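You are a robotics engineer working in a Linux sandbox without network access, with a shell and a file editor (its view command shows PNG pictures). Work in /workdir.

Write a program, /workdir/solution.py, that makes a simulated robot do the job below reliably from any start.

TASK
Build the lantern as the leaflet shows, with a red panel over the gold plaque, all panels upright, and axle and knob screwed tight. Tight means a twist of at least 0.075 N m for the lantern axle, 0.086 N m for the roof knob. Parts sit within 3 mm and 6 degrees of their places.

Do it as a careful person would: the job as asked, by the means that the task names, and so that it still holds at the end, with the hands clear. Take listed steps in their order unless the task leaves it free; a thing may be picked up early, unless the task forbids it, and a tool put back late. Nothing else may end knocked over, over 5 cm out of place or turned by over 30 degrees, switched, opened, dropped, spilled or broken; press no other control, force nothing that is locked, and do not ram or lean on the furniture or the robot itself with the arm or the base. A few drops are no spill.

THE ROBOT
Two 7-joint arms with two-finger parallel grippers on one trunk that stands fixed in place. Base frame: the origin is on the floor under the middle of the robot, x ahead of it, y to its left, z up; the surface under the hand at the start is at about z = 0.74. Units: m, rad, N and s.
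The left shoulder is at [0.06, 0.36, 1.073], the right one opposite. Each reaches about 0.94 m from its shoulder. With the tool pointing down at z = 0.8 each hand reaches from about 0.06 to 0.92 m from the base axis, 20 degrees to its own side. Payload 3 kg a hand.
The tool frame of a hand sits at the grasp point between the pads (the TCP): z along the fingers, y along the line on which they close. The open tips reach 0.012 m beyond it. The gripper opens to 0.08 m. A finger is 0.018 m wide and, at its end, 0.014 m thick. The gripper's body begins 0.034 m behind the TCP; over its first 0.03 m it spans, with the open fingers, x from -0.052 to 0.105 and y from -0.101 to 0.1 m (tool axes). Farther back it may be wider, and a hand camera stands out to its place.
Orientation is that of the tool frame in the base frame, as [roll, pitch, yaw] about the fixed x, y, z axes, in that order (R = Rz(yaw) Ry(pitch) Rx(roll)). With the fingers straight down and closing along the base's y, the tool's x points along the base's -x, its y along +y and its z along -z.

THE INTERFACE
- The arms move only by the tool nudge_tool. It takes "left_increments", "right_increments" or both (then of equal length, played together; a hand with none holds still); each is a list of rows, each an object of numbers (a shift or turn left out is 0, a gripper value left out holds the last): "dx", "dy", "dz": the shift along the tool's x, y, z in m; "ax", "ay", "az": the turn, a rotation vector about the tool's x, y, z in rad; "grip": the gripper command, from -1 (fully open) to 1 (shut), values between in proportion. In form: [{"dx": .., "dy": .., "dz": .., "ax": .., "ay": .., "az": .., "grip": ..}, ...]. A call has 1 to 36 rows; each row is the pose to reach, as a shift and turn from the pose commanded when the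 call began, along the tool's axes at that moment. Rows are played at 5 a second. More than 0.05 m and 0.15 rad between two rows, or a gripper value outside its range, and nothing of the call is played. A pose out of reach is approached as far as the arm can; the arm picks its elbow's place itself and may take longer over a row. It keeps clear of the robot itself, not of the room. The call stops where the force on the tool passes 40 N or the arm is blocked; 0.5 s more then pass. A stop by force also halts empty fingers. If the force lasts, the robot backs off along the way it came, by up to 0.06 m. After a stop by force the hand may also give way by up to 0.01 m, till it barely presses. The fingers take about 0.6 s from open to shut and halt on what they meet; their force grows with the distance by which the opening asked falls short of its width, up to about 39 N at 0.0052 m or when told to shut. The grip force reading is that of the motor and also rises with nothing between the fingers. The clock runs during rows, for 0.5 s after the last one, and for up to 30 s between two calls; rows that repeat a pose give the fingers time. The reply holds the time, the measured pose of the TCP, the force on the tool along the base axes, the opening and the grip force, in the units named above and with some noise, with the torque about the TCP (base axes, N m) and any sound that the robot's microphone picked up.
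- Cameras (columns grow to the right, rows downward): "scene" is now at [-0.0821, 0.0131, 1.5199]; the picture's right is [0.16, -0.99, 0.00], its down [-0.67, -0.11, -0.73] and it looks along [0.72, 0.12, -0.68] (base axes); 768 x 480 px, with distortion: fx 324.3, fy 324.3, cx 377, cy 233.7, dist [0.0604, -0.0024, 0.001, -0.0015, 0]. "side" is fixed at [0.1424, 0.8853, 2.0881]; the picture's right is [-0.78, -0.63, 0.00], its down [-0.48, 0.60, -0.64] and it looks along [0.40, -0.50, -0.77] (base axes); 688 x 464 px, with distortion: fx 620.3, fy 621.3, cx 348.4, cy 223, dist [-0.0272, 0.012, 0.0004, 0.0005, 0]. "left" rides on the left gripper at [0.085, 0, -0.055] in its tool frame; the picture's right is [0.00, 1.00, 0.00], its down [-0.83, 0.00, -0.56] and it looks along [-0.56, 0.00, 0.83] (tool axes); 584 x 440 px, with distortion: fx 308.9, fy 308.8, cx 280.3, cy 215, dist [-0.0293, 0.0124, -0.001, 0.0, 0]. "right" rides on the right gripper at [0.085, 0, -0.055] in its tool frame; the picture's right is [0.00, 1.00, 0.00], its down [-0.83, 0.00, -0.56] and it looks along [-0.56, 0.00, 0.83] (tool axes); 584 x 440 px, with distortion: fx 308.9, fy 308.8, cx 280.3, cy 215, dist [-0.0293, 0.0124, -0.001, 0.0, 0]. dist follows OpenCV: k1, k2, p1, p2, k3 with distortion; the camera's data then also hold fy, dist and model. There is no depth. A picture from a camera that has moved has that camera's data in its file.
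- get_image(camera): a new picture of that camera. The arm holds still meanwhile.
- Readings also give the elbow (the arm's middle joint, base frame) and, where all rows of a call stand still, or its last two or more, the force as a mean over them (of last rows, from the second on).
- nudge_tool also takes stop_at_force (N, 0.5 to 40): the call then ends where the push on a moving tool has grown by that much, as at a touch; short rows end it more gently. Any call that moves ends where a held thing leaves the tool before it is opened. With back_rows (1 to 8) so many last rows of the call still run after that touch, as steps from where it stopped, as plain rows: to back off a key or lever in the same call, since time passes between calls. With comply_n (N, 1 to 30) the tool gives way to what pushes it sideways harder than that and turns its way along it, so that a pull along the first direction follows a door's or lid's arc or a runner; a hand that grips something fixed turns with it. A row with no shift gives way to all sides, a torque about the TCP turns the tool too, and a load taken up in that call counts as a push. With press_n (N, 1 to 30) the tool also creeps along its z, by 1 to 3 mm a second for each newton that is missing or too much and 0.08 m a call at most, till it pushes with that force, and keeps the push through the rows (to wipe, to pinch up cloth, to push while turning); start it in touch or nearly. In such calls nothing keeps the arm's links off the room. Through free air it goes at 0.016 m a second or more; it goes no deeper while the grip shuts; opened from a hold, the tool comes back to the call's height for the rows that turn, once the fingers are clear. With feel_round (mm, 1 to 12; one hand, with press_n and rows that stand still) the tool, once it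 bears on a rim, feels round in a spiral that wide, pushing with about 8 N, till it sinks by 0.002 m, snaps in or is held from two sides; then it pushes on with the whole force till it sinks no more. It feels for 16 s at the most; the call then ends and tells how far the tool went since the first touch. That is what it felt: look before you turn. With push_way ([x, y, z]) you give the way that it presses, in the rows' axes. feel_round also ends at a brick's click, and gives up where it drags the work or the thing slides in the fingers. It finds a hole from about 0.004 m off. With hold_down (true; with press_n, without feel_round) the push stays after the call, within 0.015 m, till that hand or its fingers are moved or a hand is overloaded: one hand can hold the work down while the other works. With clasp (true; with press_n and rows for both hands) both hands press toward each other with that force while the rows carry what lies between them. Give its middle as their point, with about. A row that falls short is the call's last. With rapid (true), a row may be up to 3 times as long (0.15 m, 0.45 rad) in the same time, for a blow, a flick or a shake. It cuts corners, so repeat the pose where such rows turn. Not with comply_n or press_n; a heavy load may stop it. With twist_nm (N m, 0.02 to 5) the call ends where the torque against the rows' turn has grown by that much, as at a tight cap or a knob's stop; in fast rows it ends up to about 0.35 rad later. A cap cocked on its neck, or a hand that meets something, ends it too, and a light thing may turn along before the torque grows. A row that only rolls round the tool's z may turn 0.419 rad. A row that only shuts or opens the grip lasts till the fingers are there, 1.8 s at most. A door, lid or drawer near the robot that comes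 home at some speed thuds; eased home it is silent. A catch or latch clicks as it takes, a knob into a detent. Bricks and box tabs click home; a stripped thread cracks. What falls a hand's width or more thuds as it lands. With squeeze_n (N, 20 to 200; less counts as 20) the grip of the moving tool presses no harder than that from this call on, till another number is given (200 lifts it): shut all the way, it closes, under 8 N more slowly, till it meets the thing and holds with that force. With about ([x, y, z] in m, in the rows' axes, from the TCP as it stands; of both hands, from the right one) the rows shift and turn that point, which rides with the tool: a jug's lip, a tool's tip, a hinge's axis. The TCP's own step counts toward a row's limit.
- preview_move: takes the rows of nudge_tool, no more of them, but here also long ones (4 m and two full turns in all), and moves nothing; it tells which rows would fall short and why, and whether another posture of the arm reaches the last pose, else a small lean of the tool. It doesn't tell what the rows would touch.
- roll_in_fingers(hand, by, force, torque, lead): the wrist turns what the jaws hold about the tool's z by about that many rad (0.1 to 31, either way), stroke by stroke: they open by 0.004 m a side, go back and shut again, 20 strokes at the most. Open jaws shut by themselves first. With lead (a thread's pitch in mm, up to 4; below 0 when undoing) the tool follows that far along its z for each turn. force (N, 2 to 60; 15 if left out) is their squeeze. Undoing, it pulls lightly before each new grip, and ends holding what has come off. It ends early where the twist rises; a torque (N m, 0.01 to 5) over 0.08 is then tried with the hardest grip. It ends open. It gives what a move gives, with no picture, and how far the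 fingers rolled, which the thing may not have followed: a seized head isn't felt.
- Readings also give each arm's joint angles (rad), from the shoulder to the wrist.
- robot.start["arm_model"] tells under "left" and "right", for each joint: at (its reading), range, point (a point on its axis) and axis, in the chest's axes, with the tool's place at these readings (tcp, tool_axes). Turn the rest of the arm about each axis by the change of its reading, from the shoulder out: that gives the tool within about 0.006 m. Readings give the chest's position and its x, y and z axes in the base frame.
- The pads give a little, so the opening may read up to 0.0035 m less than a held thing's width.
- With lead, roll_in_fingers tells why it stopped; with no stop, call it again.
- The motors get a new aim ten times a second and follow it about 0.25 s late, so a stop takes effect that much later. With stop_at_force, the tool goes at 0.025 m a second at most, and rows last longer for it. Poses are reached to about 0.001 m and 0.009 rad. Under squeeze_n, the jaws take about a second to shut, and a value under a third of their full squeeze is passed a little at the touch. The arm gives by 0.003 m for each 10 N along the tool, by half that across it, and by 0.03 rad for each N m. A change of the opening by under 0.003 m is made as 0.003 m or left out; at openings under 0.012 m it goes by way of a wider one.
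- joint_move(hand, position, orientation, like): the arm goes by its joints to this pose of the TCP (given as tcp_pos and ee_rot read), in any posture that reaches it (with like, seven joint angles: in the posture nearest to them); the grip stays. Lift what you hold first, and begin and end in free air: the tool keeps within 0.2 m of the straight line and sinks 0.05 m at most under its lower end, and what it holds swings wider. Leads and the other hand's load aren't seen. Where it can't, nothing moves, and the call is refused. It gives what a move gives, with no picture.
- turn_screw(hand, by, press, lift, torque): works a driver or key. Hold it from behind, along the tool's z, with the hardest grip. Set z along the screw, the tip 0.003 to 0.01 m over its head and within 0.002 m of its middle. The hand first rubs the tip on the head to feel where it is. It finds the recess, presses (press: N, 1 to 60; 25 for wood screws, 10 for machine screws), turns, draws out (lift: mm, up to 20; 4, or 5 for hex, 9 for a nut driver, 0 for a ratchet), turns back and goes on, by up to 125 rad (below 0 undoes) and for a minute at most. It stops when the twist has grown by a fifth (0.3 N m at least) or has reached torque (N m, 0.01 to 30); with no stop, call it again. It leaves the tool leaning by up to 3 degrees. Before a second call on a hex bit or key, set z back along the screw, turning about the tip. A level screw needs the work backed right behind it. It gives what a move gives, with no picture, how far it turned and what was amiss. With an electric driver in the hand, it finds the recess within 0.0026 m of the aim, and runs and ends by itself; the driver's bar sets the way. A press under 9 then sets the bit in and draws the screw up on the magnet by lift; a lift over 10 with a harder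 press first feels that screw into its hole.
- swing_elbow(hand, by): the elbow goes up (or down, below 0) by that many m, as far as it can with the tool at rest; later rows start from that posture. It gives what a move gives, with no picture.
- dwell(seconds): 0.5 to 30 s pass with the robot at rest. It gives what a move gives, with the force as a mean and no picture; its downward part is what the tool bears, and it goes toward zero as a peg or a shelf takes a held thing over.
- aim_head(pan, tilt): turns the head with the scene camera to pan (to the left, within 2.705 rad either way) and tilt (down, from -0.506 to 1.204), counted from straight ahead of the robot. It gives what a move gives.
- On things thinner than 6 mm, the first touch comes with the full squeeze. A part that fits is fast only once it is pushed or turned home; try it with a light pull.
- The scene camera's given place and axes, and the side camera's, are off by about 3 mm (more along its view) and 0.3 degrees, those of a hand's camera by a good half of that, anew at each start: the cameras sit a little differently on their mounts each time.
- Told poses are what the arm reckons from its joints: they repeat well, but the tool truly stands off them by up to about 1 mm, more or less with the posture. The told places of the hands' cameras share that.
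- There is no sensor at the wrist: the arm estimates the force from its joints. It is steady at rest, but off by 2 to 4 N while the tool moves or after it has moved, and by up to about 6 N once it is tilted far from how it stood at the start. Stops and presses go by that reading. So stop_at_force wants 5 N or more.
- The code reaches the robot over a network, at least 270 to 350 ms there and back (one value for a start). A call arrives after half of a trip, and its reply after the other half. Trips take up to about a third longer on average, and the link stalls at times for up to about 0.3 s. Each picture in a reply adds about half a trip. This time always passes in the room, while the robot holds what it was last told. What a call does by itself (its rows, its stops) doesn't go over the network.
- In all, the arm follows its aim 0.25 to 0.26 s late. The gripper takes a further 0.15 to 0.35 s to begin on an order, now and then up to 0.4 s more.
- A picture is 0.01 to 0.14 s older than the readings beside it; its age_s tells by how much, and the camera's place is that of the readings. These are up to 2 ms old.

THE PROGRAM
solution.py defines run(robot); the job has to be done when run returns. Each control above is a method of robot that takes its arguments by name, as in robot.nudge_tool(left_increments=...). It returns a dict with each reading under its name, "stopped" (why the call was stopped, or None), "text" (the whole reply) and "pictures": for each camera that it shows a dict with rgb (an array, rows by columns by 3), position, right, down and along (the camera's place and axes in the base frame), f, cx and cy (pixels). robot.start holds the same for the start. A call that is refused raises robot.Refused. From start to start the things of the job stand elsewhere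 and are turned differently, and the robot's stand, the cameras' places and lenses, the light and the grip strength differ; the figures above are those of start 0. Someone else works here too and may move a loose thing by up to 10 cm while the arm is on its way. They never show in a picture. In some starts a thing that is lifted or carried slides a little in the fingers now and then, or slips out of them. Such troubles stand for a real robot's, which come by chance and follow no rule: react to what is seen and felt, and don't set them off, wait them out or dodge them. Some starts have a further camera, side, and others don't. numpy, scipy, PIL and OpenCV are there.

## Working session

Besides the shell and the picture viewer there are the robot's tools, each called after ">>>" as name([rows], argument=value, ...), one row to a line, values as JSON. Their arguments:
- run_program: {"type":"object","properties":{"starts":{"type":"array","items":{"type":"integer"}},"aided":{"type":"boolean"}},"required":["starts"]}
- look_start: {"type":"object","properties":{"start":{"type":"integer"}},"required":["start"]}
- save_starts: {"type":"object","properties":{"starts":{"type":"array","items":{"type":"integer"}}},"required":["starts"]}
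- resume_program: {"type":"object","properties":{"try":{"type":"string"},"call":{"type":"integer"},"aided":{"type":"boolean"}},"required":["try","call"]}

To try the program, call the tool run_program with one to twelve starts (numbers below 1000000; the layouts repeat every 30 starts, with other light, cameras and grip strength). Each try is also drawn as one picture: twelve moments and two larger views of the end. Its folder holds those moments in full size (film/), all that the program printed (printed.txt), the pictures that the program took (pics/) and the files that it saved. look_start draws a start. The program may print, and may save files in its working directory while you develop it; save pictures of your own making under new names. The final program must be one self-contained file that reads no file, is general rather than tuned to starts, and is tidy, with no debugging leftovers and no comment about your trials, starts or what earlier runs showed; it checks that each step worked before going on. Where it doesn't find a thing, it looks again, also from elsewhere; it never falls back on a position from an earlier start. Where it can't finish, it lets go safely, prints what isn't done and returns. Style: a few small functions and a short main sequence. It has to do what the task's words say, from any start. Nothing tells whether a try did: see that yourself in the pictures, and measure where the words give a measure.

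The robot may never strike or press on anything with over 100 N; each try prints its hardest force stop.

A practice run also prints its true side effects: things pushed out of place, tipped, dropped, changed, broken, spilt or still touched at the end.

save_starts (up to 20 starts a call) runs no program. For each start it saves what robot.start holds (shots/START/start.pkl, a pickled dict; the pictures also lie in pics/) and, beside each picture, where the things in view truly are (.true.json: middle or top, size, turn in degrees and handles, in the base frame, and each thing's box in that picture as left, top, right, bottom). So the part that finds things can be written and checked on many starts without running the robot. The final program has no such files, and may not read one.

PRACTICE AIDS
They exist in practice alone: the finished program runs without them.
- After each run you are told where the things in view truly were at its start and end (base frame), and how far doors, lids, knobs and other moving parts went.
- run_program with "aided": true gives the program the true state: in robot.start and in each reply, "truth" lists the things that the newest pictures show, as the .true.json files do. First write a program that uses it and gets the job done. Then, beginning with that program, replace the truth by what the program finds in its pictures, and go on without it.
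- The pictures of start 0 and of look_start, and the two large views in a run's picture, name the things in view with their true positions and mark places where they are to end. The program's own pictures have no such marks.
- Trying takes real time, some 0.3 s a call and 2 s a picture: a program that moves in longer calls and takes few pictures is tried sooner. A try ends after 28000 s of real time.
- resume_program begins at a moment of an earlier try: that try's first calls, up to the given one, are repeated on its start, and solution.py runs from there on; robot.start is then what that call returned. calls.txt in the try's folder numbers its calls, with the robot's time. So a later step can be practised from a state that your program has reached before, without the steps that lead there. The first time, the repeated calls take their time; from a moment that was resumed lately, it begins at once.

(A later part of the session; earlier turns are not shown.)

```bash
cd /workdir && cat src/j_steps.py src/k_main.py; cat src/z_dev.py; cat t21.py
```

```text
# ---------------------------------------------------------------- the steps

def on_axis(z, yaws=ROUND):
    return [standing((0, 0, z), yaw) for yaw in yaws]


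def working_spot(scene):
    """Where the base should stand for both hands to reach all round it, with a clear way there."""
    here = scene.base.pose.p
    reach = np.max([norm(GRID[..., :2] - hand.shoulder[:2]) for hand in scene.hands], 0)
    if reach[cells(here[None])] < 0.695:
        return here
    gap = distance_to(relief([thing for thing in scene.others(scene.base) if thing.name in ("block", "comb", "roof")]) > 0)
    spots = GRID.reshape(-1, 3)
    narrowest = np.min([gap[cells(here + part * (spots - here))] for part in np.linspace(0.15, 1, 12)], 0).reshape(gap.shape)
    cost = (norm(GRID[..., :2] - here[:2]) + 8 * (reach - 0.675).clip(0) + 60 * (reach - 0.695).clip(0)
            + 6 * (0.135 - gap).clip(0) + 40 * (0.115 - narrowest).clip(0)
            + 12 * (0.1 - scene.table_edge).clip(0) + 100 * (0.08 - scene.table_edge).clip(0))
    return at(spots[cost.argmin()], TABLE)


def see_knob(scene, knob):
    scene.busy = knob
    if not knob.fallen:
        views = look_over(scene, knob, [(0.16, 0.4), (0.25, 0.2)])
        spot, _ = Map(views).search(*LOOKS["knob"][:2], near(knob.pose.p, 0.04))
        pose, share = fit_knob(views, knob, spot.p)
        if share < 0.4:
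            raise Trouble("the knob isn't seen where it was")
        knob.pose = pose


def stand_up(scene, knob, allowed):
    """Turns the lying knob nearly upright, in a grip that leans one way at first and the other way after.

    Where it lies badly for that, it is only laid down on a better spot.
    """
    spots, room = free_spots(scene, knob, allowed), Room(scene.others(knob))
    grips = [Grip((-0.004, 0, 0.013), down(yaw, lean), knob.width) for yaw, lean in ((PI, 1.03), (0, -0.73))]
    places = [standing(spot + 0.0025 * Z, yaw) @ Pose((0, 0, 0), turn(0.19 * Y)) for spot in spots for yaw in ROUND[::2]]
    with suppress(OutOfReach):
        return shift(scene, knob, *scene.plan(knob, places, grips))
    ways = [(hand, grip) for hand in scene.hands for grip in grips if any(room.cost(hand, place @ grip, grip.opening) < 9 for place in places)]
    for limit in (4, 9):
        handy = [pose for pose in same_way_up(knob, spots) if any(room.cost(hand, pose @ grip, 0.047) < limit for hand, grip in ways)]
        with suppress(OutOfReach):
            return shift(scene, knob, *scene.plan(knob, handy, knob.lying_grips))
    move_aside(scene, knob, allowed & ~near(knob.pose.p, 0.1))


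def clear_way(scene, here, goal):
    """Takes the small parts off the way of the base, and the knob well away from where the lantern will stand."""
    off_way, knob = distance_to_way(here, goal), scene.things["knob"]

    def in_the_way(part):
        return off_way[cells(part.pose.p[None])] < min(0.155, norm((part.pose.p - here)[:2]) - 0.005)
    for part in filter(in_the_way, map(scene.things.get, ("drum", "lamp"))):
        move_aside(scene, part, off_way > 0.19)
    if off_way[cells(knob.pose.p[None])] < 0.2:
        with suppress(() if in_the_way(knob) else OutOfReach):
            see_knob(scene, knob)
            (stand_up if is_lying(knob) else move_aside)(scene, knob, off_way > 0.24)


def bring_base_near(scene):
    for hand in scene.hands:
        lay_down(scene, hand)
    for _ in range(3):
        here, goal = scene.base.pose.p, working_spot(scene)
        clear_way(scene, here, goal)
        if norm((goal - here)[:2]) < 0.008:
            return
        scene.busy = None
        drag(scene, scene.base, [at(here + 0.05 * unit(goal - here), TABLE + 0.022)], at(goal - here, 0))
        survey(scene)


def fit_axle(scene, axle):
    mount(scene, axle, on_axis(0.022), base_shape, entry=0.038, hover=0.012, depth=0.024)
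    views = views_round(scene, scene.nearest_hand(axle), axle)
    see_lantern(scene, views, base_shape, axle.seat.p)
    axle.pose, _ = best_fit(views, axle.shape, axle.pose, (0.006, 0.006, 0.003, 0.01, 0.01, 0))
    if norm((axle.pose.p - scene.base.pose.p)[:2]) > 0.004:
        raise Trouble("the axle isn't on its stud")
    scene.plaque_known = False  # the base may turn with the axle
    screw(scene, axle)


def thread_on(scene, part, z, hover):
    """Threads a part on the axle as far as the gripper can go, and lets it slide home."""
    marks = group((base_shape, Pose((0, 0, 0))), (partial(tip_shape, low=0.06), Pose(0.022 * Z)))
    mount(scene, part, on_axis(z), marks, AXLE_TOP, hover, depth=AXLE_TOP - 0.026 - part.grips[0].p[2])


def set_post(scene, post, socket):
    seats = [standing(at(SOCKET * heading(SIXTHS[socket]), 0.01), SIXTHS[socket] + a) for a in SIXTHS[::2]]
    mount(scene, post, seats, base_shape, entry=0.022, hover=0.012, depth=0.01)


def set_panel(scene, panel, side):
    angle = SIXTHS[side] + PI / 6
    middle = at(SOCKET * 0.866 * heading(angle), 0.023)
    posts = [(post_shape, post.seat) for post in scene.parts("post") if post.seat and norm((post.seat.p - middle)[:2]) < 0.05]
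    mount(scene, panel, [standing(middle, angle + a) for a in (PI / 2, -PI / 2)], group((base_shape, Pose((0, 0, 0))), *posts),
          entry=0.149, hover=0.02, depth=AXLE_TOP - 0.027 - 0.113)


def put_roof(scene, roof):
    """The roof hides the lantern, so the hand that will bring it looks there first."""
    seats = on_axis(0.1395, SIXTHS)
    if not roof.seat and not scene.holder(roof):
        hand, grip, place = plan_pick(scene, roof, [scene.base.pose @ seat for seat in seats])
        scene.travel(hand, (place @ grip).shifted(0.06 * Z), 0.05)
        marks = group((partial(tip_shape, low=0.12), Pose(0.022 * Z)), *[(post_shape, post.seat) for post in scene.parts("post")])
        see_lantern(scene, [hand.look().without(*hand.hiding())], marks, AXLE_TOP * Z)
        take(scene, roof, hand, grip)
    mount(scene, roof, seats, None, AXLE_TOP, hover=0.015, depth=0.1395)


def ready_knob(scene, knob):
    """Has the knob stand upright on the table."""
    for hand in scene.hands:
        lay_down(scene, hand)
    for _ in range(5):
        see_knob(scene, knob)
        if not is_lying(knob):
            return
        stand_up(scene, knob, ~near(scene.base.pose.p, 0.19))
    raise Trouble("the knob doesn't stand up")


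def screw_knob(scene, knob):
    if not knob.seat and not any(hand.held and hand.grip in knob.grips for hand in scene.hands):
        ready_knob(scene, knob)
    marks = group((roof_shape, scene.things["roof"].seat), (partial(tip_shape, low=0.174), Pose(0.022 * Z)))
    mount(scene, knob, on_axis(0.194), marks, AXLE_TOP, hover=0.025, depth=0.202)
    screw(scene, knob)


# ---------------------------------------------------------------- the job

def put_away(scene):
    for hand in scene.hands:
        lay_down(scene, hand)
        hand.go_aside()


def free_hands(scene):
    """Notes what has slipped out of the fingers, and takes the empty hands off whatever they were about."""
    for hand in scene.hands:
        if hand.held:
            hand.read(scene.robot.dwell(seconds=2))
        if not hand.held or hand.opening < hand.grip.width / 2:
            hand.open(hand.opening + 0.015)
            hand.move(hand.within_reach(hand.pose @ Pose(-0.05 * Z)))
            hand.go_aside()


def recover(scene, new_grip):
    """Looks at the table anew and finds the part that was being handled, which may be on its seat after all."""
    free_hands(scene)
    if new_grip:
        put_away(scene)
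    part = scene.busy
    if not part or scene.holder(part):
        return survey(scene)
    part.fallen = True
    locate(scene, part, survey(scene, all_round=True))
    seat = part.seat and scene.base.pose @ part.seat
    if seat and norm((part.pose @ part.middle - seat @ part.middle) * (1, 1, 0.2 if part.threaded else 0.5)) < 0.0045:
        part.pose, part.fallen = seat, False
    else:
        part.seat = None


def next_part(scene, kind):
    """One in the fingers, else one that lies in the lantern's way, else the nearest in its rack, which makes room for the rest."""
    def turn_of(part):
        astray = part.fallen * np.sign(norm((part.pose @ part.middle - scene.base.pose.p)[:2]) - 0.2)
        return not scene.holder(part), astray, part.pose.p[0]
    return min((part for part in scene.parts(kind) if not part.seat), key=turn_of)


def attempt(scene, kind, step):
    """Does a step, with a part of this kind if it takes one; after trouble it looks and tries again."""
    parts = []
    for tries in range(TRIES):
        try:
            scene.rechecked = tries > 0
            if tries:
                recover(scene, new_grip=tries == TRIES // 2)
            if kind and not any(part.seat for part in parts):
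                parts = [next_part(scene, kind)]
            scene.busy = parts[0] if parts else None
            return step(scene, *parts)
        except Trouble as trouble:
            print("trouble:", trouble)
    raise Trouble(f"no success in {TRIES} tries")


TRIES = 8
STEPS = [("finding the parts", None, survey), ("bringing the base within reach", None, bring_base_near),
         ("axle", "axle", fit_axle), ("finding the plaque", None, survey),
         ("lamp", "lamp", partial(thread_on, z=0.024, hover=0.04)), ("drum", "drum", partial(thread_on, z=0.064, hover=0.03)),
         *[(f"post in socket {k + 1}", "post", partial(set_post, socket=k)) for k in range(6)],
         *[(f"red panel on side {k + 1}", "red", partial(set_panel, side=k)) for k in (0, 2, 4)],
         *[(f"yellow panel on side {k + 1}", "yellow", partial(set_panel, side=k)) for k in (1, 3, 5)],
         ("roof", "roof", put_roof), ("knob", "knob", screw_knob)]


def run(robot):
    scene = Scene(robot)
    for done, (name, kind, step) in enumerate(STEPS):
        try:
            attempt(scene, kind, step)
        except (Trouble, robot.Refused) as trouble:
            print(f"Stopped: {trouble}. Not done:", ", ".join(name for name, _, _ in STEPS[done:]))
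            break
        print("done:", name)
    try:
        put_away(scene)
    except (Trouble, robot.Refused) as trouble:
        print("The hands aren't clear:", trouble)
# dev logging (written to log.txt, never part of the final build)
import sys, time, pickle, traceback, builtins
np.set_printoptions(precision=4, suppress=True, linewidth=200)
_log = open('log.txt', 'w'); _n = [0, 0.0]; _truth = {}
def L(*a): builtins.print(f'[{_n[0]} {_n[1]:.0f}s]', *a, file=_log, flush=True)
def print(*a):
    L('PRINT', *a)
    if not str(a[0]).startswith('done'): builtins.print(f'[{_n[0]} {_n[1]:.0f}s]', *[str(x)[:110] for x in a])
class Spy:
    def __init__(s, r): s.r = r; s.start = r.start; s.Refused = r.Refused
    def __getattr__(s, k):
        def f(**kw):
            _n[0] += 1
            try: rep = getattr(s.r, k)(**kw)
            except s.Refused as e: L(k, 'REFUSED', e); raise
            _n[1] = rep.get('time', _n[1])
            for t in rep.get('truth', []) or []: _truth[(t['name'], _n[0], tuple(t['centre']))] = t
            if k == 'get_image': L('pic', kw['camera']); return rep
            h = kw.get('hand') or ('left' if 'left_increments' in kw else 'right')
            rows = kw.get(h + '_increments', [])
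            o = {a: b for a, b in kw.items() if 'increments' not in a and a not in ('hand', 'push_way', 'like', 'orientation', 'position')}
            ex = [l[:110] for l in rep['text'].split('\n') if l and not l.startswith(('left_', 'right_', 'time', 'chest', 'head', 'stopped')) and 'joints allow' not in l and 'stops so far' not in l]
            if k[:4] == 'roll': L(list(rep)[-8:], rep.get('fingers rolled'))
            L(k[:5], h[0], len(rows), o or '', rep[h + '_tcp_pos'], 'F', rep[h + '_ft_force'], 'o', rep[h + '_opening'], rep[h + '_finger_force'], 'q', np.round(rep[h + '_joint angles'], 1), (rep['stopped'] or '')[:120], *ex)
            return rep
        return f
def _wrapfit(name):
    f = globals()[name]
    def g(views, shape, pose, *a, **k):
        r = f(views, shape, pose, *a, **k)
        if name == 'best_fit':
            nm = getattr(shape, '__name__', None) or getattr(getattr(shape, 'func', None), '__name__', '')
            L('  fit', sys._getframe(1).f_code.co_name, nm, r[0].p, 'd', ((r[0].p - pose.p) * 1e3).round(1), (rotvec(r[0].R @ pose.R.T) * 1e3).round(), f'share {r[1]:.2f}')
        else: L('  knob', r[0].p, r[0].R[:, 2].round(2), f'share {r[1]:.2f}')
        return r
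    globals()[name] = g
_wrapfit('best_fit'); _wrapfit('fit_knob')
_search = Map.search
def _s(self, probes, yaws, allowed=1):
    r = _search(self, probes, yaws, allowed); L('  search', [k for k, v in LOOKS.items() if v[0] is probes], r[0].p, f'yaw {r[0].yaw:.2f} score {r[1]:.2f}'); return r
Map.search = _s
_plan = Scene.plan
def _p(self, part, places, grips):
    t = time.time(); h, g, p = _plan(self, part, places, grips); room = Room(self.others(part)); w = g.opening
    L('  plan', part.name, h.name, g.p, g.width, 'twists %.2f %.2f' % (h.twist(part.pose @ g), h.twist(p @ g)), 'stretch %.3f %.3f' % (h.stretch(part.pose @ g), h.stretch(p @ g)), 'cost %.1f %.1f' % (room.cost(h, part.pose @ g, w), room.cost(h, p @ g, w)), 'lean %.2f' % np.arccos(-(part.pose @ g).R[2, 2].clip(-1, 1)), p.p, f'{time.time() - t:.1f}s')
    return h, g, p
Scene.plan = _p
def _trace(name):
    f = globals()[name]
    def g(*a, **k):
        L('>', name, *[x.name for x in a if hasattr(x, 'name')]); r = f(*a, **k)
        if name == 'locate': L('  located', a[1].pose @ a[1].middle, a[1].pose.R[2].round(2), 'axis', a[1].pose.R[:, 2].round(2))
        if name in ('hunt', 'fit_any_way'): P = r if name == 'hunt' else r[0]; L('  ' + name, P @ a[2 if name == 'hunt' else 1].middle, P.R[:, 2].round(2), '' if name == 'hunt' else round(r[1], 2))
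        return r
    globals()[name] = g
for _x in 'locate hunt fit_any_way hand_over draw_free recover lay_down survey take screw stand_up drag'.split(): _trace(_x)
_attempt = attempt; _k = [0]
def _pp(P): return P and (P.p, P.R)
def attempt(scene, kind, step):
    st = dict(k=_k[0], n=_n[0], things={k: (_pp(t.pose), t.slot, _pp(t.seat)) for k, t in scene.things.items()}, err=[h.camera_error for h in scene.hands], plaque=scene.plaque_known,
              more={k: (t.play, t.fallen) for k, t in scene.things.items()},
              edge=None if scene.bare is None else np.packbits(scene.table_edge > 0), bare=None if scene.bare is None else np.packbits(scene.bare))
    pickle.dump(st, open(f'state_{_n[0]:04d}.pkl', 'wb')); _k[0] += 1
    return _attempt(scene, kind, step)
DROPS = {}; ONLY = None; _dice = [None]
_follow = Hand.follow
def _f(self, way, goal, **o):
    key = self.held and next((k for k in DROPS if k in self.held.name and DROPS[k] > 0), None)
    if key and len(way) > 12 and 'hand_over' not in [f.name for f in traceback.extract_stack()] and self.pose.p[2] < 0.97 and _dice[0].random() < 0.8:
        DROPS[key] -= 1; i = int(len(way) * _dice[0].uniform(0.05, 0.9)); way = [self.within_reach(p) for p in way]
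        self.move(self.pose.shifted(0.025 * Z), *way[:i + 1], **o); held, self.held = self.held, None
        builtins.print(f'[{_n[0]}] DROP', held.name, (self.pose @ self.hold).p.round(3)); L('DROP', held.name)
        self.move(*way[i + 1:i + 5], opening=self.opening + 0.012, **o); self.shut(); self.held = held
        raise Trouble('injected drop')
    return _follow(self, way, goal, **o)
Hand.follow = _f
MISS = {}
_line_up = line_up
def line_up(scene, hand, seat, *a):
    key = next((k for k in MISS if k in hand.held.name and MISS[k]), None)
    if key:
        d = MISS[key].pop(0); seat = seat @ Pose(np.r_[d, 0] / 1e3); builtins.print(f'[{_n[0]}] MISS', hand.held.name, d); L('MISS', d)
    return _line_up(scene, hand, seat, *a)
_run = run; RESUME = None
def run(robot):
    global STEPS, Scene
    _dice[0] = np.random.default_rng(int(abs(robot.start['pictures']['scene']['f'] if 'scene' in robot.start['pictures'] else 1) * 1000))
    if RESUME:
        st = pickle.loads(RESUME); _n[0] = st['n']; _k[0] = st['k']; STEPS = STEPS[st['k']:]
        class R2:
            start = dict(robot.start, pictures={h: robot.get_image(camera=h)['pictures'][h] for h in ('left', 'right')})
        sc = Scene(R2); spy = Spy(robot); sc.robot = spy; sc.plaque_known = st['plaque']; _n[0] += 2
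        for h, e in zip(sc.hands, st['err']): h.camera_error = e; h.robot = spy
        for k, (p, slot, seat) in st['things'].items(): t = sc.things[k]; t.pose = p and Pose(*p); t.slot = slot; t.seat = seat and Pose(*seat); t.play, t.fallen = st['more'][k]
        un = lambda b: np.unpackbits(b)[:GRID[..., 0].size].reshape(GRID.shape[:2]) > 0
        top = un(st['edge']); sc.table_edge = distance_to(~top) + .01 * top; sc.bare = un(st['bare']); Scene = lambda r: sc
    if ONLY: STEPS = [s for s in STEPS if __import__('re').search(ONLY, s[0])]
    try: _run(Spy(robot))
    except Exception: L(traceback.format_exc()); raise
    finally: builtins.print('end at call', _n[0], 'time', _n[1])
exec(open('t20.py').read().split('if __name__')[0])
def sleeve(eye,n=4): return [arc(0.0068, 0.041, n, ANY, bearing(eye) + first, bearing(eye) + first + 0.75) for first in (1.6, -2.35)]+flanks(eye, 0.0068, 0.012, 0.04, 4)
rod=lambda eye: flanks(eye, 0.00375, .045, 0.185, 16)
cone=lambda eye,r=.0028: [far_rim(eye,r,.1875,14)]+[edge(at(r*heading(bearing(eye)+s*PI/2),.1875),at(.0036*heading(bearing(eye)+s*PI/2),.184),4) for s in(1,-1)]
ringe=lambda eye,z=.17,s=-1: [near_rim(eye, 0.00375, z, 14, s*LIGHTER)]
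SH=dict(now=axle_shape,tip=lambda e:sleeve(e,6)+rod(e)+cone(e),both=lambda e:sleeve(e,6)+rod(e)+cone(e)+ringe(e))
def one(rc):
    run,c=rc; v=VC(run,c); tool=v.tool; out=unit(np.cross(tool.R[:,1],-tool.R[:,2])); up=-tool.R[:,2]; frame=Pose(tool.p,np.c_[out,np.cross(up,out),up]); R={}
    for name,sh in SH.items():
        res=[]
        for dz,pv in((0,0),(.003,0),(-.004,0),(0,.025),(0,-.025)):
            P=frame@Pose((0,0,0),turn(pv*Y))@Pose((0,0,dz-.168))
            a=best_fit([v],sh,P,(0.001,0.0004,0.0015,0.004,0.01,0),frame); b=best_fit([v],sh,P,(0.002,0.0004,0.007,0.004,0.025,0),frame); p,s=b if b[1]>a[1]+.08 else a
            q=frame.inverse()@p.p; res.append((q[0]*1e3,(q[2]+.168)*1e3,s))
        R[name]=np.array(res)
    return rc,R
if __name__=='__main__':
    from multiprocessing import Pool
    np.set_printoptions(precision=1,suppress=True,linewidth=200); A=Pool(4).map(one,[x for x in cases('axle') if not('117' in x[0] and x[1]>300)])
    for (run,c),R in A: print(run[9:],c,*[f"| {k} x {r[0,0]:.1f}±{r[:,0].std():.1f} z {r[0,1]:.1f}±{r[:,1].std():.1f} s{r[0,2]:.2f}" for k,r in R.items()])
    for k in SH: print(k,np.mean([R[k][:,0].std() for _,R in A]).round(2),np.mean([R[k][:,1].std() for _,R in A]).round(2))
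```

```bash
cd /workdir && cat ed.py m.py l; ls tries 2>/dev/null | tail -20; ls -d */ | head -50; cat t20.py | head -30; cat dv.py | head -60
```

```text
def sub(f,a,b,n=1):
    f='/workdir/src/'+f if '/' not in f else f
    s=open(f).read(); assert a in s,(f,a); open(f,'w').write(s.replace(a,b,n))
def cut(f,a,b,new):
    f='/workdir/src/'+f if '/' not in f else f
    s=open(f).read(); i=s.index(a); j=s.index(b,i) if b else len(s); open(f,'w').write(s[:i]+new+s[j:])
# m.py cols scale RUN:name[:x0,y0,x1,y1] ... (hand pictures are turned by 180 degrees; the crop is in the turned picture)
from dv import *
cols,W=int(sys.argv[1]),int(sys.argv[2]); H=W*3//4; ims=[]; run=None
for a in sys.argv[3:]:
    p=a.split(':')
    if p[0]: run=glob.glob(f'/workdir/runs/{p[0]}*')[0]
    if p[1][0]=='c': p[1]=picname(run.split('/')[-1],int(p[1][1:]))
    f=sorted(glob.glob(f'{run}/pics/{p[1]}*.png')+glob.glob(f'{run}/{p[1]}*.png')+glob.glob(f'{run}/{p[1]}*.jpg'))[0]; im=cv2.imread(f)
    if '/pics/' in f and('left' in f or 'right' in f): im=im[::-1,::-1]
    if len(p)>2: x0,y0,x1,y1=map(int,p[2].split(',')); im=im[y0:y1,x0:x1]
    k=min(W/im.shape[1],H/im.shape[0]); im=cv2.resize((255*(im/255.)**.8).astype(np.uint8),None,fx=k,fy=k,interpolation=cv2.INTER_CUBIC if k>1 else cv2.INTER_AREA)[:H,:W]
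    o=np.zeros((H,W,3),np.uint8); o[:im.shape[0],:im.shape[1]]=im; cv2.putText(o,f.split('/')[-1][:-4],(5,18),0,0.55,(0,0,255),2); ims.append(o)
while len(ims)%cols: ims.append(ims[0]*0)
cv2.imwrite('/workdir/tmp/a.png',np.vstack([np.hstack(ims[i:i+cols]) for i in range(0,len(ims),cols)]))
#!/bin/sh
python /workdir/lg.py "$@" | grep -v '<genexpr>'
pics/
runs/
shots/
src/
src_v5/
src_v6/
src_v7/
src_v8/
start0/
tmp/
from hs import *
def cases(kind):
    for f in sorted(glob.glob('runs/02[3-9]*/log.txt')+glob.glob('runs/03*/log.txt')):
        run=f.split('/')[1]; seen=set()
        for l in open(f):
            m=re.match(r'\[(\d+) .*fit see_held '+kind+r'_shape \[([^\]]*)\] d \[([^\]]*)\]',l)
            if m and m.group(1) not in seen: seen.add(m.group(1)); yield run,int(m.group(1))
if __name__=='__main__':
    ims=[]
    for run,c in cases('axle'):
        v=VC(run,c); P=standing(v.tool.p-.168*Z); eye=P.inverse()@v.camera.p; zs=np.arange(.155,.19,.00025)
        prof=np.array([sample(v.colour,v.project(P@near_rim(eye,.00375,z,14)[0][3:-3])[None]).mean() for z in zs])
        rise=prof[4:]-prof[:-4]; k=rise.argmax(); print(run[4:],c,'ring %.1f'%(zs[k+2]*1e3),'rise %.2f'%rise[k],'next %.2f'%np.delete(rise,range(max(k-5,0),min(k+6,len(rise)))).max(),end=' | ')
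        q=v.project(P@(.172*Z)).astype(int); im=(255*(v.rgb[:,:,::-1]/255.)**.7).astype(np.uint8)[q[1]-45:,q[0]-22:q[0]+22][:110][::-1,::-1]; o=np.zeros((110,44,3),np.uint8); o[-len(im):]=im
        ims.append(cv2.resize(o,None,fx=3,fy=3,interpolation=cv2.INTER_CUBIC))
    sheet(ims,14)
import pickle,glob,json,re,sys,time
for f in sorted(glob.glob('/workdir/src/[a-y]_*.py')): exec(compile(open(f).read(),f,'exec'))
from geo import load
np.set_printoptions(precision=4,suppress=True,linewidth=160)
def truth(s):
    seen={}
    for f in sorted(glob.glob(f'/workdir/shots/{s%30}/pics/*.true.json')):
        for t in json.load(open(f))['things']: seen[(t['name'],tuple(t['centre']))]=t
    return lambda n:[t for t in seen.values() if n in t['name']]
def draw(v,rgb,samples,sc=2,col=(0,255,0),im=None,g=0.7):
    if im is None: im=cv2.resize((255*(rgb[:,:,::-1]/255.)**g).astype(np.uint8),None,fx=sc,fy=sc,interpolation=cv2.INTER_CUBIC)
    for q,s in zip(v.project(samples[0]),samples[3]):
        if s: cv2.circle(im,(int((q[0]+.5)*sc*16-8),int((q[1]+.5)*sc*16-8)),16,col,-1,cv2.LINE_AA,4)
    return im
import functools
@functools.cache
def cal(run,hand): return camera_error(load(run,'000_'+hand)) if hand in('left','right') else np.zeros(3)
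def V(run,name):
    p=load(run,name); v=View(p,cal(run,name.split('_')[1])); v.rgb=p['rgb']; return v
def crop(v,samples,sc=3,pad=15,size=None,g=0.7):
    im=draw(v,v.rgb,samples,sc,g=g); q=v.project(samples[0]); a=np.clip(q.min(0)-pad,0,None)*sc; b=(q.max(0)+pad)*sc
    im=im[int(a[1]):int(b[1]),int(a[0]):int(b[0])][::-1,::-1]
    if size:
        k=size/max(im.shape[:2]); im=cv2.resize(im,None,fx=k,fy=k,interpolation=cv2.INTER_AREA)[:size,:size]; o=np.zeros((size,size,3),np.uint8); o[:im.shape[0],:im.shape[1]]=im; return o
    return im
def sheet(ims,cols,f='/workdir/tmp/a.png'):
    ims=list(ims)
    while len(ims)%cols: ims.append(ims[0]*0)
    cv2.imwrite(f,np.vstack([np.hstack(ims[i:i+cols]) for i in range(0,len(ims),cols)]))
def samples(shape,pose,v):
    pts=np.concatenate([e[0] for e in shape(pose.inverse()@v.camera.p)]); return pose@pts
def draw(v,rgb,pts,sc=2,col=(0,255,0),im=None,g=0.7):
    if im is None: im=cv2.resize((255*(rgb[:,:,::-1]/255.)**g).astype(np.uint8),None,fx=sc,fy=sc,interpolation=cv2.INTER_CUBIC)
    for q in v.project(pts): cv2.circle(im,(int((q[0]+.5)*sc*16-8),int((q[1]+.5)*sc*16-8)),18,col,-1,cv2.LINE_AA,4)
    return im
def crop(v,pts,sc=3,pad=15,size=None,g=0.7):
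    im=draw(v,v.rgb,pts,sc,g=g); q=v.project(pts); a=np.clip(q.min(0)-pad,0,None)*sc; b=(q.max(0)+pad)*sc
    im=im[int(a[1]):int(b[1]),int(a[0]):int(b[0])][::-1,::-1]
    if size:
        w,h=(size,size) if np.isscalar(size) else size
        k=min(w/im.shape[1],h/im.shape[0]); im=cv2.resize(im,None,fx=k,fy=k,interpolation=cv2.INTER_AREA)[:h,:w]; o=np.zeros((h,w,3),np.uint8); o[:im.shape[0],:im.shape[1]]=im; return o
    return im
def V(run,name):
    p=load(run,name); h=name.split('_')[1]
    has=glob.glob(f'/workdir/runs/{run}*/pics/000_left.png')
    v=View(p,cal(run if has else '010',h)); v.rgb=p['rgb']; v.tool=View(p).camera@MOUNT.inverse(); return v
def tilt_of(P): return rotvec(P.R)
def gfit(groups,shape,k0,ks,reaches=(5,3,3,2,2,2)):
    """groups: [(views,pose,spread)]; shape(eye,k). joint fit of shape params and poses"""
    k0=np.array(k0,float); ks=np.array(ks,float); n=len(k0); N=n+6*len(groups); x=np.zeros(N)
    def P(i,x):
        _,pose,sp=groups[i]; y=x[n+6*i:n+6*i+6]*np.array(sp); return Pose(pose.p+y[:3],turn(y[3:])@pose.R)
    for reach in reaches:
        J=[];G=[];W=[]
        for i,(views,_,_) in enumerate(groups):
            now=P(i,x)
            for v in views:
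                eye=now.inverse()@v.camera.p
                def S(x): return list(map(np.concatenate,zip(*shape(eye,k0+x[:n]*ks))))
                pts,tg,c=S(x); nr,gap,w,seen=find_edges(v,now@pts,tg@now.R.T,c,reach); q=v.project(now@pts)
```

```bash
cd /workdir && ls runs | tail -8; cat hs.py; cat lg.py; W=200 ./l 031_98 30 110 'DROP|hunt|locat|PRINT|fit_any|pic|search'
```

```text
029_start109
029_start120
029_start132
030_start0
031_start107
031_start117
031_start91
031_start98
# scene_at(run, call): a Scene with the state saved at or before this call
from dv import *
class Fake:
    def __init__(s,n=0): s.start=pickle.load(open(f'/workdir/shots/{n}/start.pkl','rb'))
def scene_at(run,call):
    f=[f for f in sorted(glob.glob(f'/workdir/runs/{run}*/state_*.pkl')) if int(f[-8:-4])<=call][-1]; st=pickle.load(open(f,'rb')); sc=Scene(Fake())
    for k,(p,slot,seat) in st['things'].items(): t=sc.things[k]; t.pose=p and Pose(*p); t.slot=slot; t.seat=seat and Pose(*seat); t.play,t.fallen=st['more'][k]
    if st['edge'] is not None:
        un=lambda b:np.unpackbits(b)[:GRID[...,0].size].reshape(GRID.shape[:2])>0
        top=un(st['edge']); sc.table_edge=distance_to(~top)+.01*top; sc.bare=un(st['bare'])
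    sc.plaque_known=st['plaque']; return sc
def fingers(v,opening=.08): return v.without(*[v.tool@finger(opening,s) for s in(1,-1)])
def views_of(run,calls):
    out=[]
    for c in calls:
        v=VC(run,c); out.append(v if 'scene' in picname(run,c) else fingers(v))
    return out
def plan_pic(sc,part=None,marks=(),k=3):
    im=np.dstack([(sc.table_edge>0)*90+sc.bare*60]*3).astype(np.uint8); h=relief(sc.others(part)); im[h>0]=np.c_[(h[h>0]-.74)*1200,255-(h[h>0]-.74)*1200,0*h[h>0]+80].clip(0,255)
    if part: im[relief([part])>0]=(0,0,255)
    for m in marks: im[cells(m[None])]=(255,255,255)
    return cv2.resize(im[20:200,30:-30][::-1,::-1].copy(),None,fx=k,fy=k,interpolation=0)
import sys,glob,re
# lg.py RUN first last [regex]
f=glob.glob(f'/workdir/runs/{sys.argv[1]}*/log.txt')[0]; a,b=int(sys.argv[2]),int(sys.argv[3]); n=0
for l in open(f):
    m=re.match(r'\[(\d+) ',l); n=int(m.group(1)) if m else n
    if a<=n<=b and (len(sys.argv)<5 or re.search(sys.argv[4],l)) and ' pic ' not in l:
        l=re.sub(r'stopped in row (\d+) \(\w+ hand\): the force on the tool changed by as much.*',r'TOUCH\1',l.rstrip())
        l=re.sub(r' +',' ',l).replace('[ ','[').replace(' ]',']').replace("'",'').replace('stop_at_force','sf').replace('_shape','').replace('fit_standing','st').replace(', ',' ')
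        l=re.sub(r'(?<![\d.])0\.(?=\d)','.',l); l=re.sub(r'(?<=\d)\.(?!\d)','',l).replace('-0 ','0 ').replace('-0]','0]')
        print(l[:int(__import__("os").environ.get("W",210))])Traceback (most recent call last):
  File "/workdir/lg.py", line 3, in <module>
    f=glob.glob(f'/workdir/runs/{sys.argv[1]}*/log.txt')[0]; a,b=int(sys.argv[2]),int(sys.argv[3]); n=0
      ~~~~~~~~~~~~~~~~~~~~~~~~~~~~~~~~~~~~~~~~~~~~~~~~~~^^^
IndexError: list index out of range
```

```bash
cd /workdir && W=200 ./l 031_start98 20 110 'DROP|hunt|locat|PRINT|fit_any|search'; ls runs/031_start98 runs/031_start98/film | head -40; grep -n "pic " runs/031_start98/log.txt | sed -n 1,50p | tr '\n' ' '
```

```text
[36 89s] search [base] [.632 -.006 .74] yaw -.54 score .91
[36 89s] search [roof] [.844 .338 .74] yaw .87 score .87
[36 89s] search [] [.64 .262 .74] yaw .00 score .83
[36 89s] search [] [.68 -.338 .74] yaw -1.05 score .64
[36 89s] search [leaflet] [.996 -.23 .74] yaw .00 score .88
[36 89s] search [drum] [.696 -.546 .74] yaw .00 score .60
[36 89s] search [lamp] [.576 -.614 .74] yaw .00 score .92
[36 89s] search [knob] [.804 .134 .74] yaw .00 score .87
[36 89s] PRINT done: bringing the base within reach
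[43 110s] DROP axle
[45 113s] PRINT trouble: injected drop
[65 147s] search [base] [.624 -.01 .74] yaw -.35 score .89
[65 147s] search [roof] [.844 .334 .74] yaw .87 score .90
[65 147s] search [] [.64 .262 .74] yaw .00 score .86
[65 147s] search [] [.68 -.342 .74] yaw -1.05 score .67
[65 147s] search [leaflet] [1 -.234 .74] yaw .09 score .91
[65 147s] search [drum] [.704 -.57 .74] yaw .00 score .55
[65 147s] search [lamp] [.58 -.622 .74] yaw .00 score .95
[65 147s] search [knob] [.804 .134 .74] yaw .00 score .93
[65 147s] > locate axle
[65 147s] > hunt axle
[65 147s] hunt [1.0086 -.034 .8329] [-.03 -.25 .97]
[68 167s] > hunt axle
[68 167s] hunt [1.0339 -.0356 .8328] [.21 -.09 .97]
[68 167s] > fit_any_way axle
[68 167s] fit fit_any_way axle [1.0115 -.0077 .7429] d [.1 1 .5] [5 0 0] share .25
[68 167s] fit fit_any_way axle [1.0117 -.0073 .7429] d [.3 .4 -.1] [3 -3 -1] share .28
[68 167s] fit_any_way [1.0086 -.0349 .8324] [-.03 -.29 .96] .28
[75 185s] > hunt axle
[75 185s] hunt [.6637 .224 .834] [-.13 .02 .99]
[75 185s] > fit_any_way axle
[75 185s] fit fit_any_way axle [.6718 .2202 .7352] d [0 -.4 -4.6] [0 4 -6] share .46
[75 185s] fit fit_any_way axle [.6724 .2203 .7353] d [.5 .1 .1] [1 -4 -11] share .51
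[75 185s] fit_any_way [.6627 .2242 .8285] [-.1 .04 .99] .51
[75 185s] located [.6627 .2242 .8338] [0 0 1] axis [0 0 1]
[80 200s] PRINT trouble: the axle isnt seen where it was
[99 232s] search [base] [.624 -.01 .74] yaw -.35 score .89
[99 232s] search [roof] [.844 .334 .74] yaw .87 score .90
[99 232s] search [] [.64 .262 .74] yaw .00 score .86
[99 232s] search [] [.68 -.342 .74] yaw -1.05 score .67
[99 232s] search [leaflet] [1 -.234 .74] yaw .09 score .91
[99 232s] search [drum] [.704 -.57 .74] yaw .00 score .54
[99 232s] search [lamp] [.58 -.622 .74] yaw .00 score .94
[99 232s] search [knob] [.804 .134 .74] yaw .00 score .93
[99 232s] > locate axle
[99 232s] > hunt axle
[99 232s] hunt [1.005 -.0334 .8332] [-.07 -.24 .97]
[102 251s] > hunt axle
[102 251s] hunt [1.0268 -.0551 .834] [-.03 -.03 1]
[102 251s] > fit_any_way axle
[102 251s] fit fit_any_way axle [1.0114 -.007 .7448] d [.2 .7 .3] [4 -1 0] share .27
[102 251s] fit fit_any_way axle [1.0117 -.0067 .7451] d [.3 .3 .2] [2 -2 -1] share .27
[102 251s] fit_any_way [1.006 -.0345 .8344] [-.06 -.3 .95] .27
[110 271s] > hunt axle
[110 271s] hunt [.6125 .2241 .8335] [.13 .13 .98]
[110 271s] > fit_any_way axle
[110 271s] fit fit_any_way axle [.6695 .2233 .7349] d [1.2 2 -5.1] [26 -15 1] share .34
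[110 271s] fit fit_any_way axle [.6693 .2235 .734] d [-.2 .2 -.9] [3 4 0] share .35
[110 271s] fit_any_way [.6646 .2235 .8277] [-.05 0 1] .35
[110 271s] located [.6646 .2235 .8338] [0 0 1] axis [0 0 1]
runs/031_start98:
calls.txt
film
film.png
log.txt
pics
printed.txt
solution.py
state_0000.pkl
state_0005.pkl
state_0036.pkl

runs/031_start98/film:
00_0s.png
01_34s.png
02_76s.png
03_98s.png
04_144s.png
05_207s.png
06_278s.png
07_373s.png
08_486s.png
09_571s.png
10_639s.png
11_713s.png
5:[3 4s] pic left 6:[4 4s] pic right 7:[5 4s] pic scene 30:[8 15s] pic right 34:[10 19s] pic right 40:[14 34s] pic right 49:[19 44s] pic right 53:[21 48s] pic right 59:[25 64s] pic right 72:[34 89s] pic left 73:[35 89s] pic right 74:[36 89s] pic scene 101:[39 101s] pic left 105:[41 105s] pic left 125:[55 133s] pic left 126:[56 133s] pic right 129:[59 139s] pic left 130:[60 139s] pic right 133:[63 147s] pic left 134:[64 147s] pic right 135:[65 147s] pic scene 162:[68 167s] pic right 175:[71 177s] pic left 177:[73 181s] pic left 179:[75 185s] pic left 195:[78 196s] pic left 199:[80 200s] pic left 213:[89 218s] pic left 214:[90 218s] pic right 217:[93 223s] pic left 218:[94 223s] pic right 221:[97 232s] pic left 222:[98 232s] pic right 223:[99 232s] pic scene 250:[102 251s] pic right 263:[105 260s] pic left 265:[107 264s] pic left 268:[110 271s] pic left 283:[112 278s] pic left 287:[114 282s] pic left 301:[123 300s] pic left 302:[124 300s] pic right 305:[127 306s] pic left 306:[128 306s] pic right 309:[131 314s] pic left 310:[132 314s] pic right 311:[133 314s] pic scene 338:[136 334s] pic right 351:[139 343s] pic left 353:[141 347s] pic left 
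```

```bash
cd /workdir && python m.py 3 640 031_start98:c55 :c56 :c59 :c60 :c65 :film/04; cp tmp/a.png tmp/b.png;  W=200 ./l 031_start107 0 140 'DROP|hunt |locat|PRINT|fit_any_way \['; grep -n "pic " runs/031_start107/log.txt | sed -n 1,30p | cut -d: -f2| tr '\n' ' '
```

```text
[5 5s] PRINT done: finding the parts
[12 26s] DROP drum
[14 29s] PRINT trouble: injected drop
[34 64s] > locate drum
[34 64s] > hunt drum
[34 64s] hunt [.6892 -.2878 .7771] [-.01 .02 1]
[42 93s] > hunt drum
[42 93s] hunt [.6905 -.2877 .7766] [0 0 1]
[42 93s] fit_any_way [.691 -.2866 .7757] [0 .01 1] .36
[48 117s] > hunt drum
[48 117s] hunt [.5673 -.1802 .7769] [.01 -.01 1]
[48 117s] fit_any_way [.5659 -.1783 .7782] [.01 -.01 1] .01
[48 117s] located [.691 -.2866 .7765] [0 0 1] axis [0 0 1]
[55 148s] DROP lamp
[57 152s] PRINT trouble: injected drop
[77 186s] > locate lamp
[77 186s] > hunt lamp
[77 186s] hunt [.7397 -.2593 .7556] [.17 -.05 .98]
[85 216s] > hunt lamp
[85 216s] hunt [.7417 -.2571 .7513] [.01 -.01 1]
[85 216s] fit_any_way [.7428 -.2564 .7512] [0 -.01 1] .52
[85 216s] located [.7428 -.2564 .751] [0 0 1] axis [0 0 1]
[108 291s] PRINT done: bringing the base within reach
[115 311s] DROP axle
[117 314s] PRINT trouble: injected drop
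[137 350s] > locate axle
[137 350s] > hunt axle
[137 350s] hunt [1.0112 -.2458 .8325] [.26 0 .97]
[140 368s] > hunt axle
[140 368s] hunt [.9804 -.2475 .7499] [1 .03 -.06]
[140 368s] fit_any_way [.9799 -.2519 .7495] [-1 0 .07] .5
[140 368s] located [.9799 -.2519 .747] [1 0 0] axis [-1 .01 0]
[140 368s] PRINT trouble: no hand gets at the axle
[3 5s] pic left [4 5s] pic right [5 5s] pic scene [8 15s] pic right [10 19s] pic right [24 50s] pic left [25 50s] pic right [28 56s] pic left [29 56s] pic right [32 64s] pic left [33 64s] pic right [34 64s] pic scene [37 82s] pic right [39 86s] pic right [42 93s] pic right [44 109s] pic right [46 113s] pic right [48 117s] pic right [51 137s] pic right [53 140s] pic right [67 172s] pic left [68 172s] pic right [71 178s] pic left [72 178s] pic right [75 186s] pic left [76 186s] pic right [77 186s] pic scene [80 204s] pic right [82 208s] pic right [85 216s] pic right 
```

View /workdir/tmp/b.png

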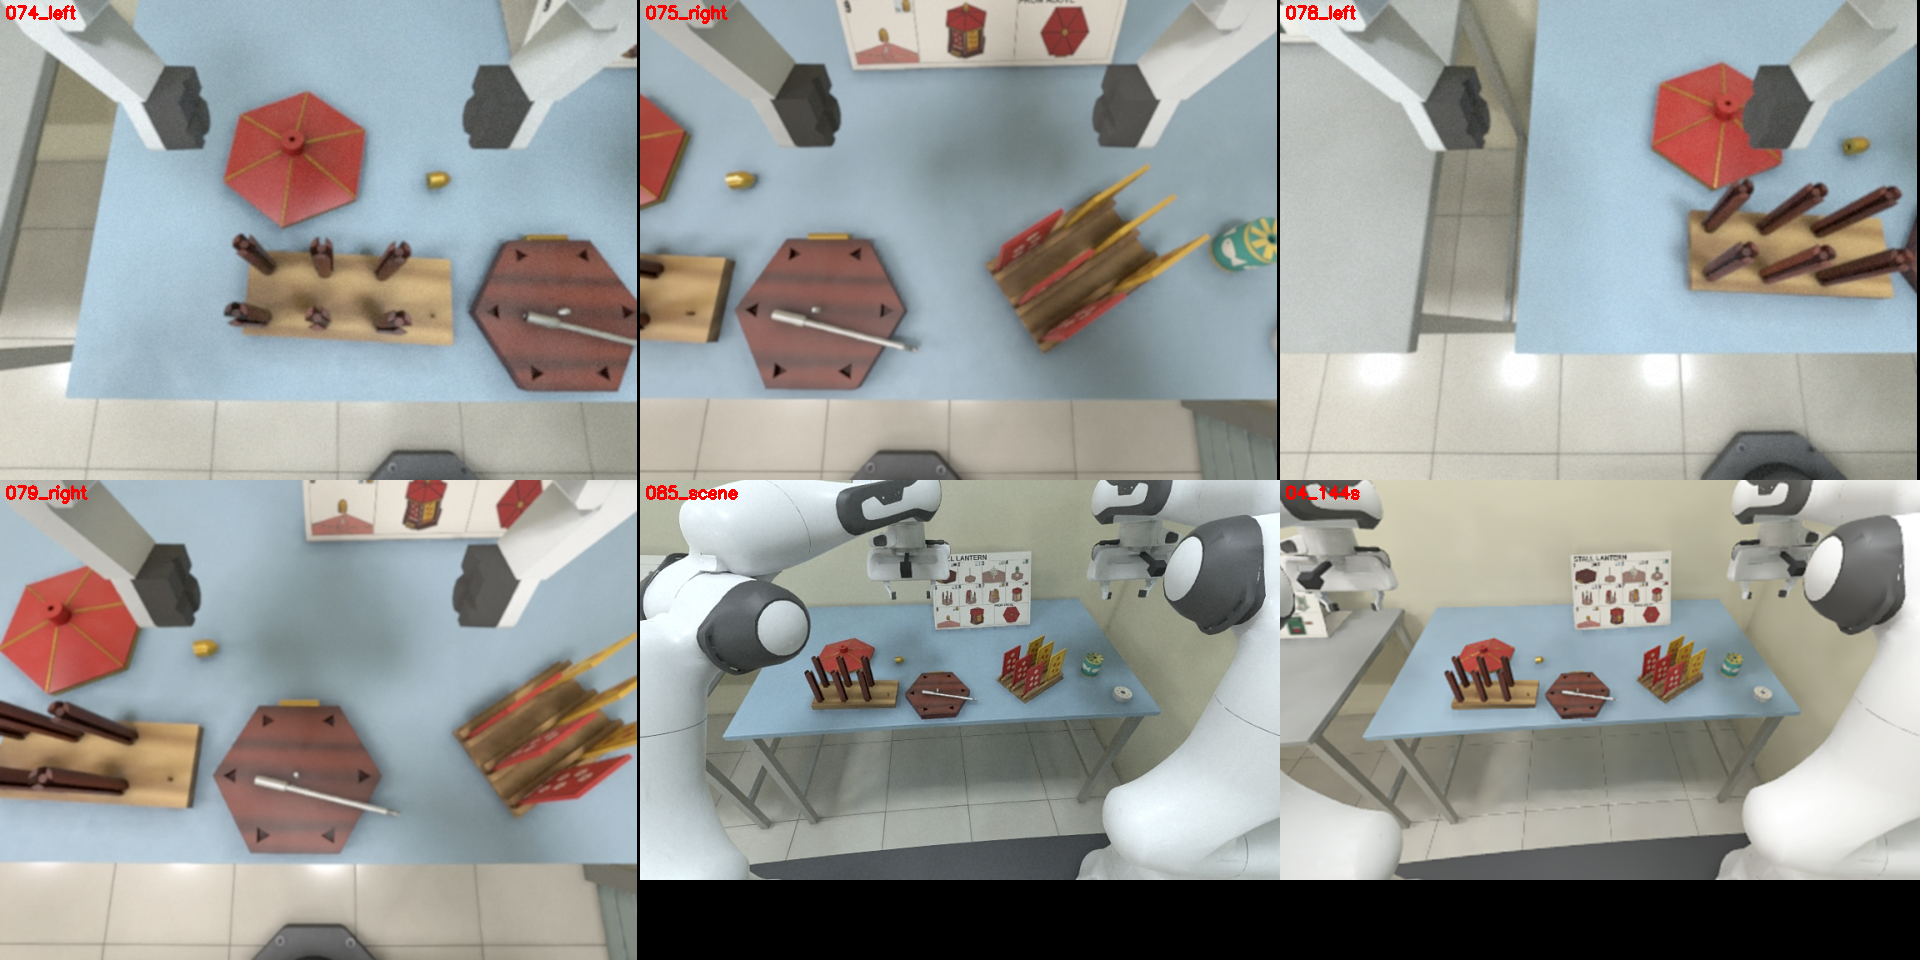

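```bash
cd /workdir && grep -n "pic " runs/031_start107/log.txt | cut -d: -f2| awk '{print}' | sed -n 38,60p | tr '\n' ' '; python m.py 3 640 031_start107:c127 :c128 :c131 :c132 :c137 :c140
```

```text
[111 303s] pic left [113 307s] pic left [127 336s] pic left [128 336s] pic right [131 342s] pic left [132 342s] pic right [135 350s] pic left [136 350s] pic right [137 350s] pic scene [140 368s] pic right [149 388s] pic left [150 388s] pic right [153 395s] pic left [154 395s] pic right [157 404s] pic left [158 404s] pic right [159 404s] pic scene [162 421s] pic right [164 424s] pic right [173 452s] pic left [174 452s] pic right [177 458s] pic left [178 458s] pic right 
```

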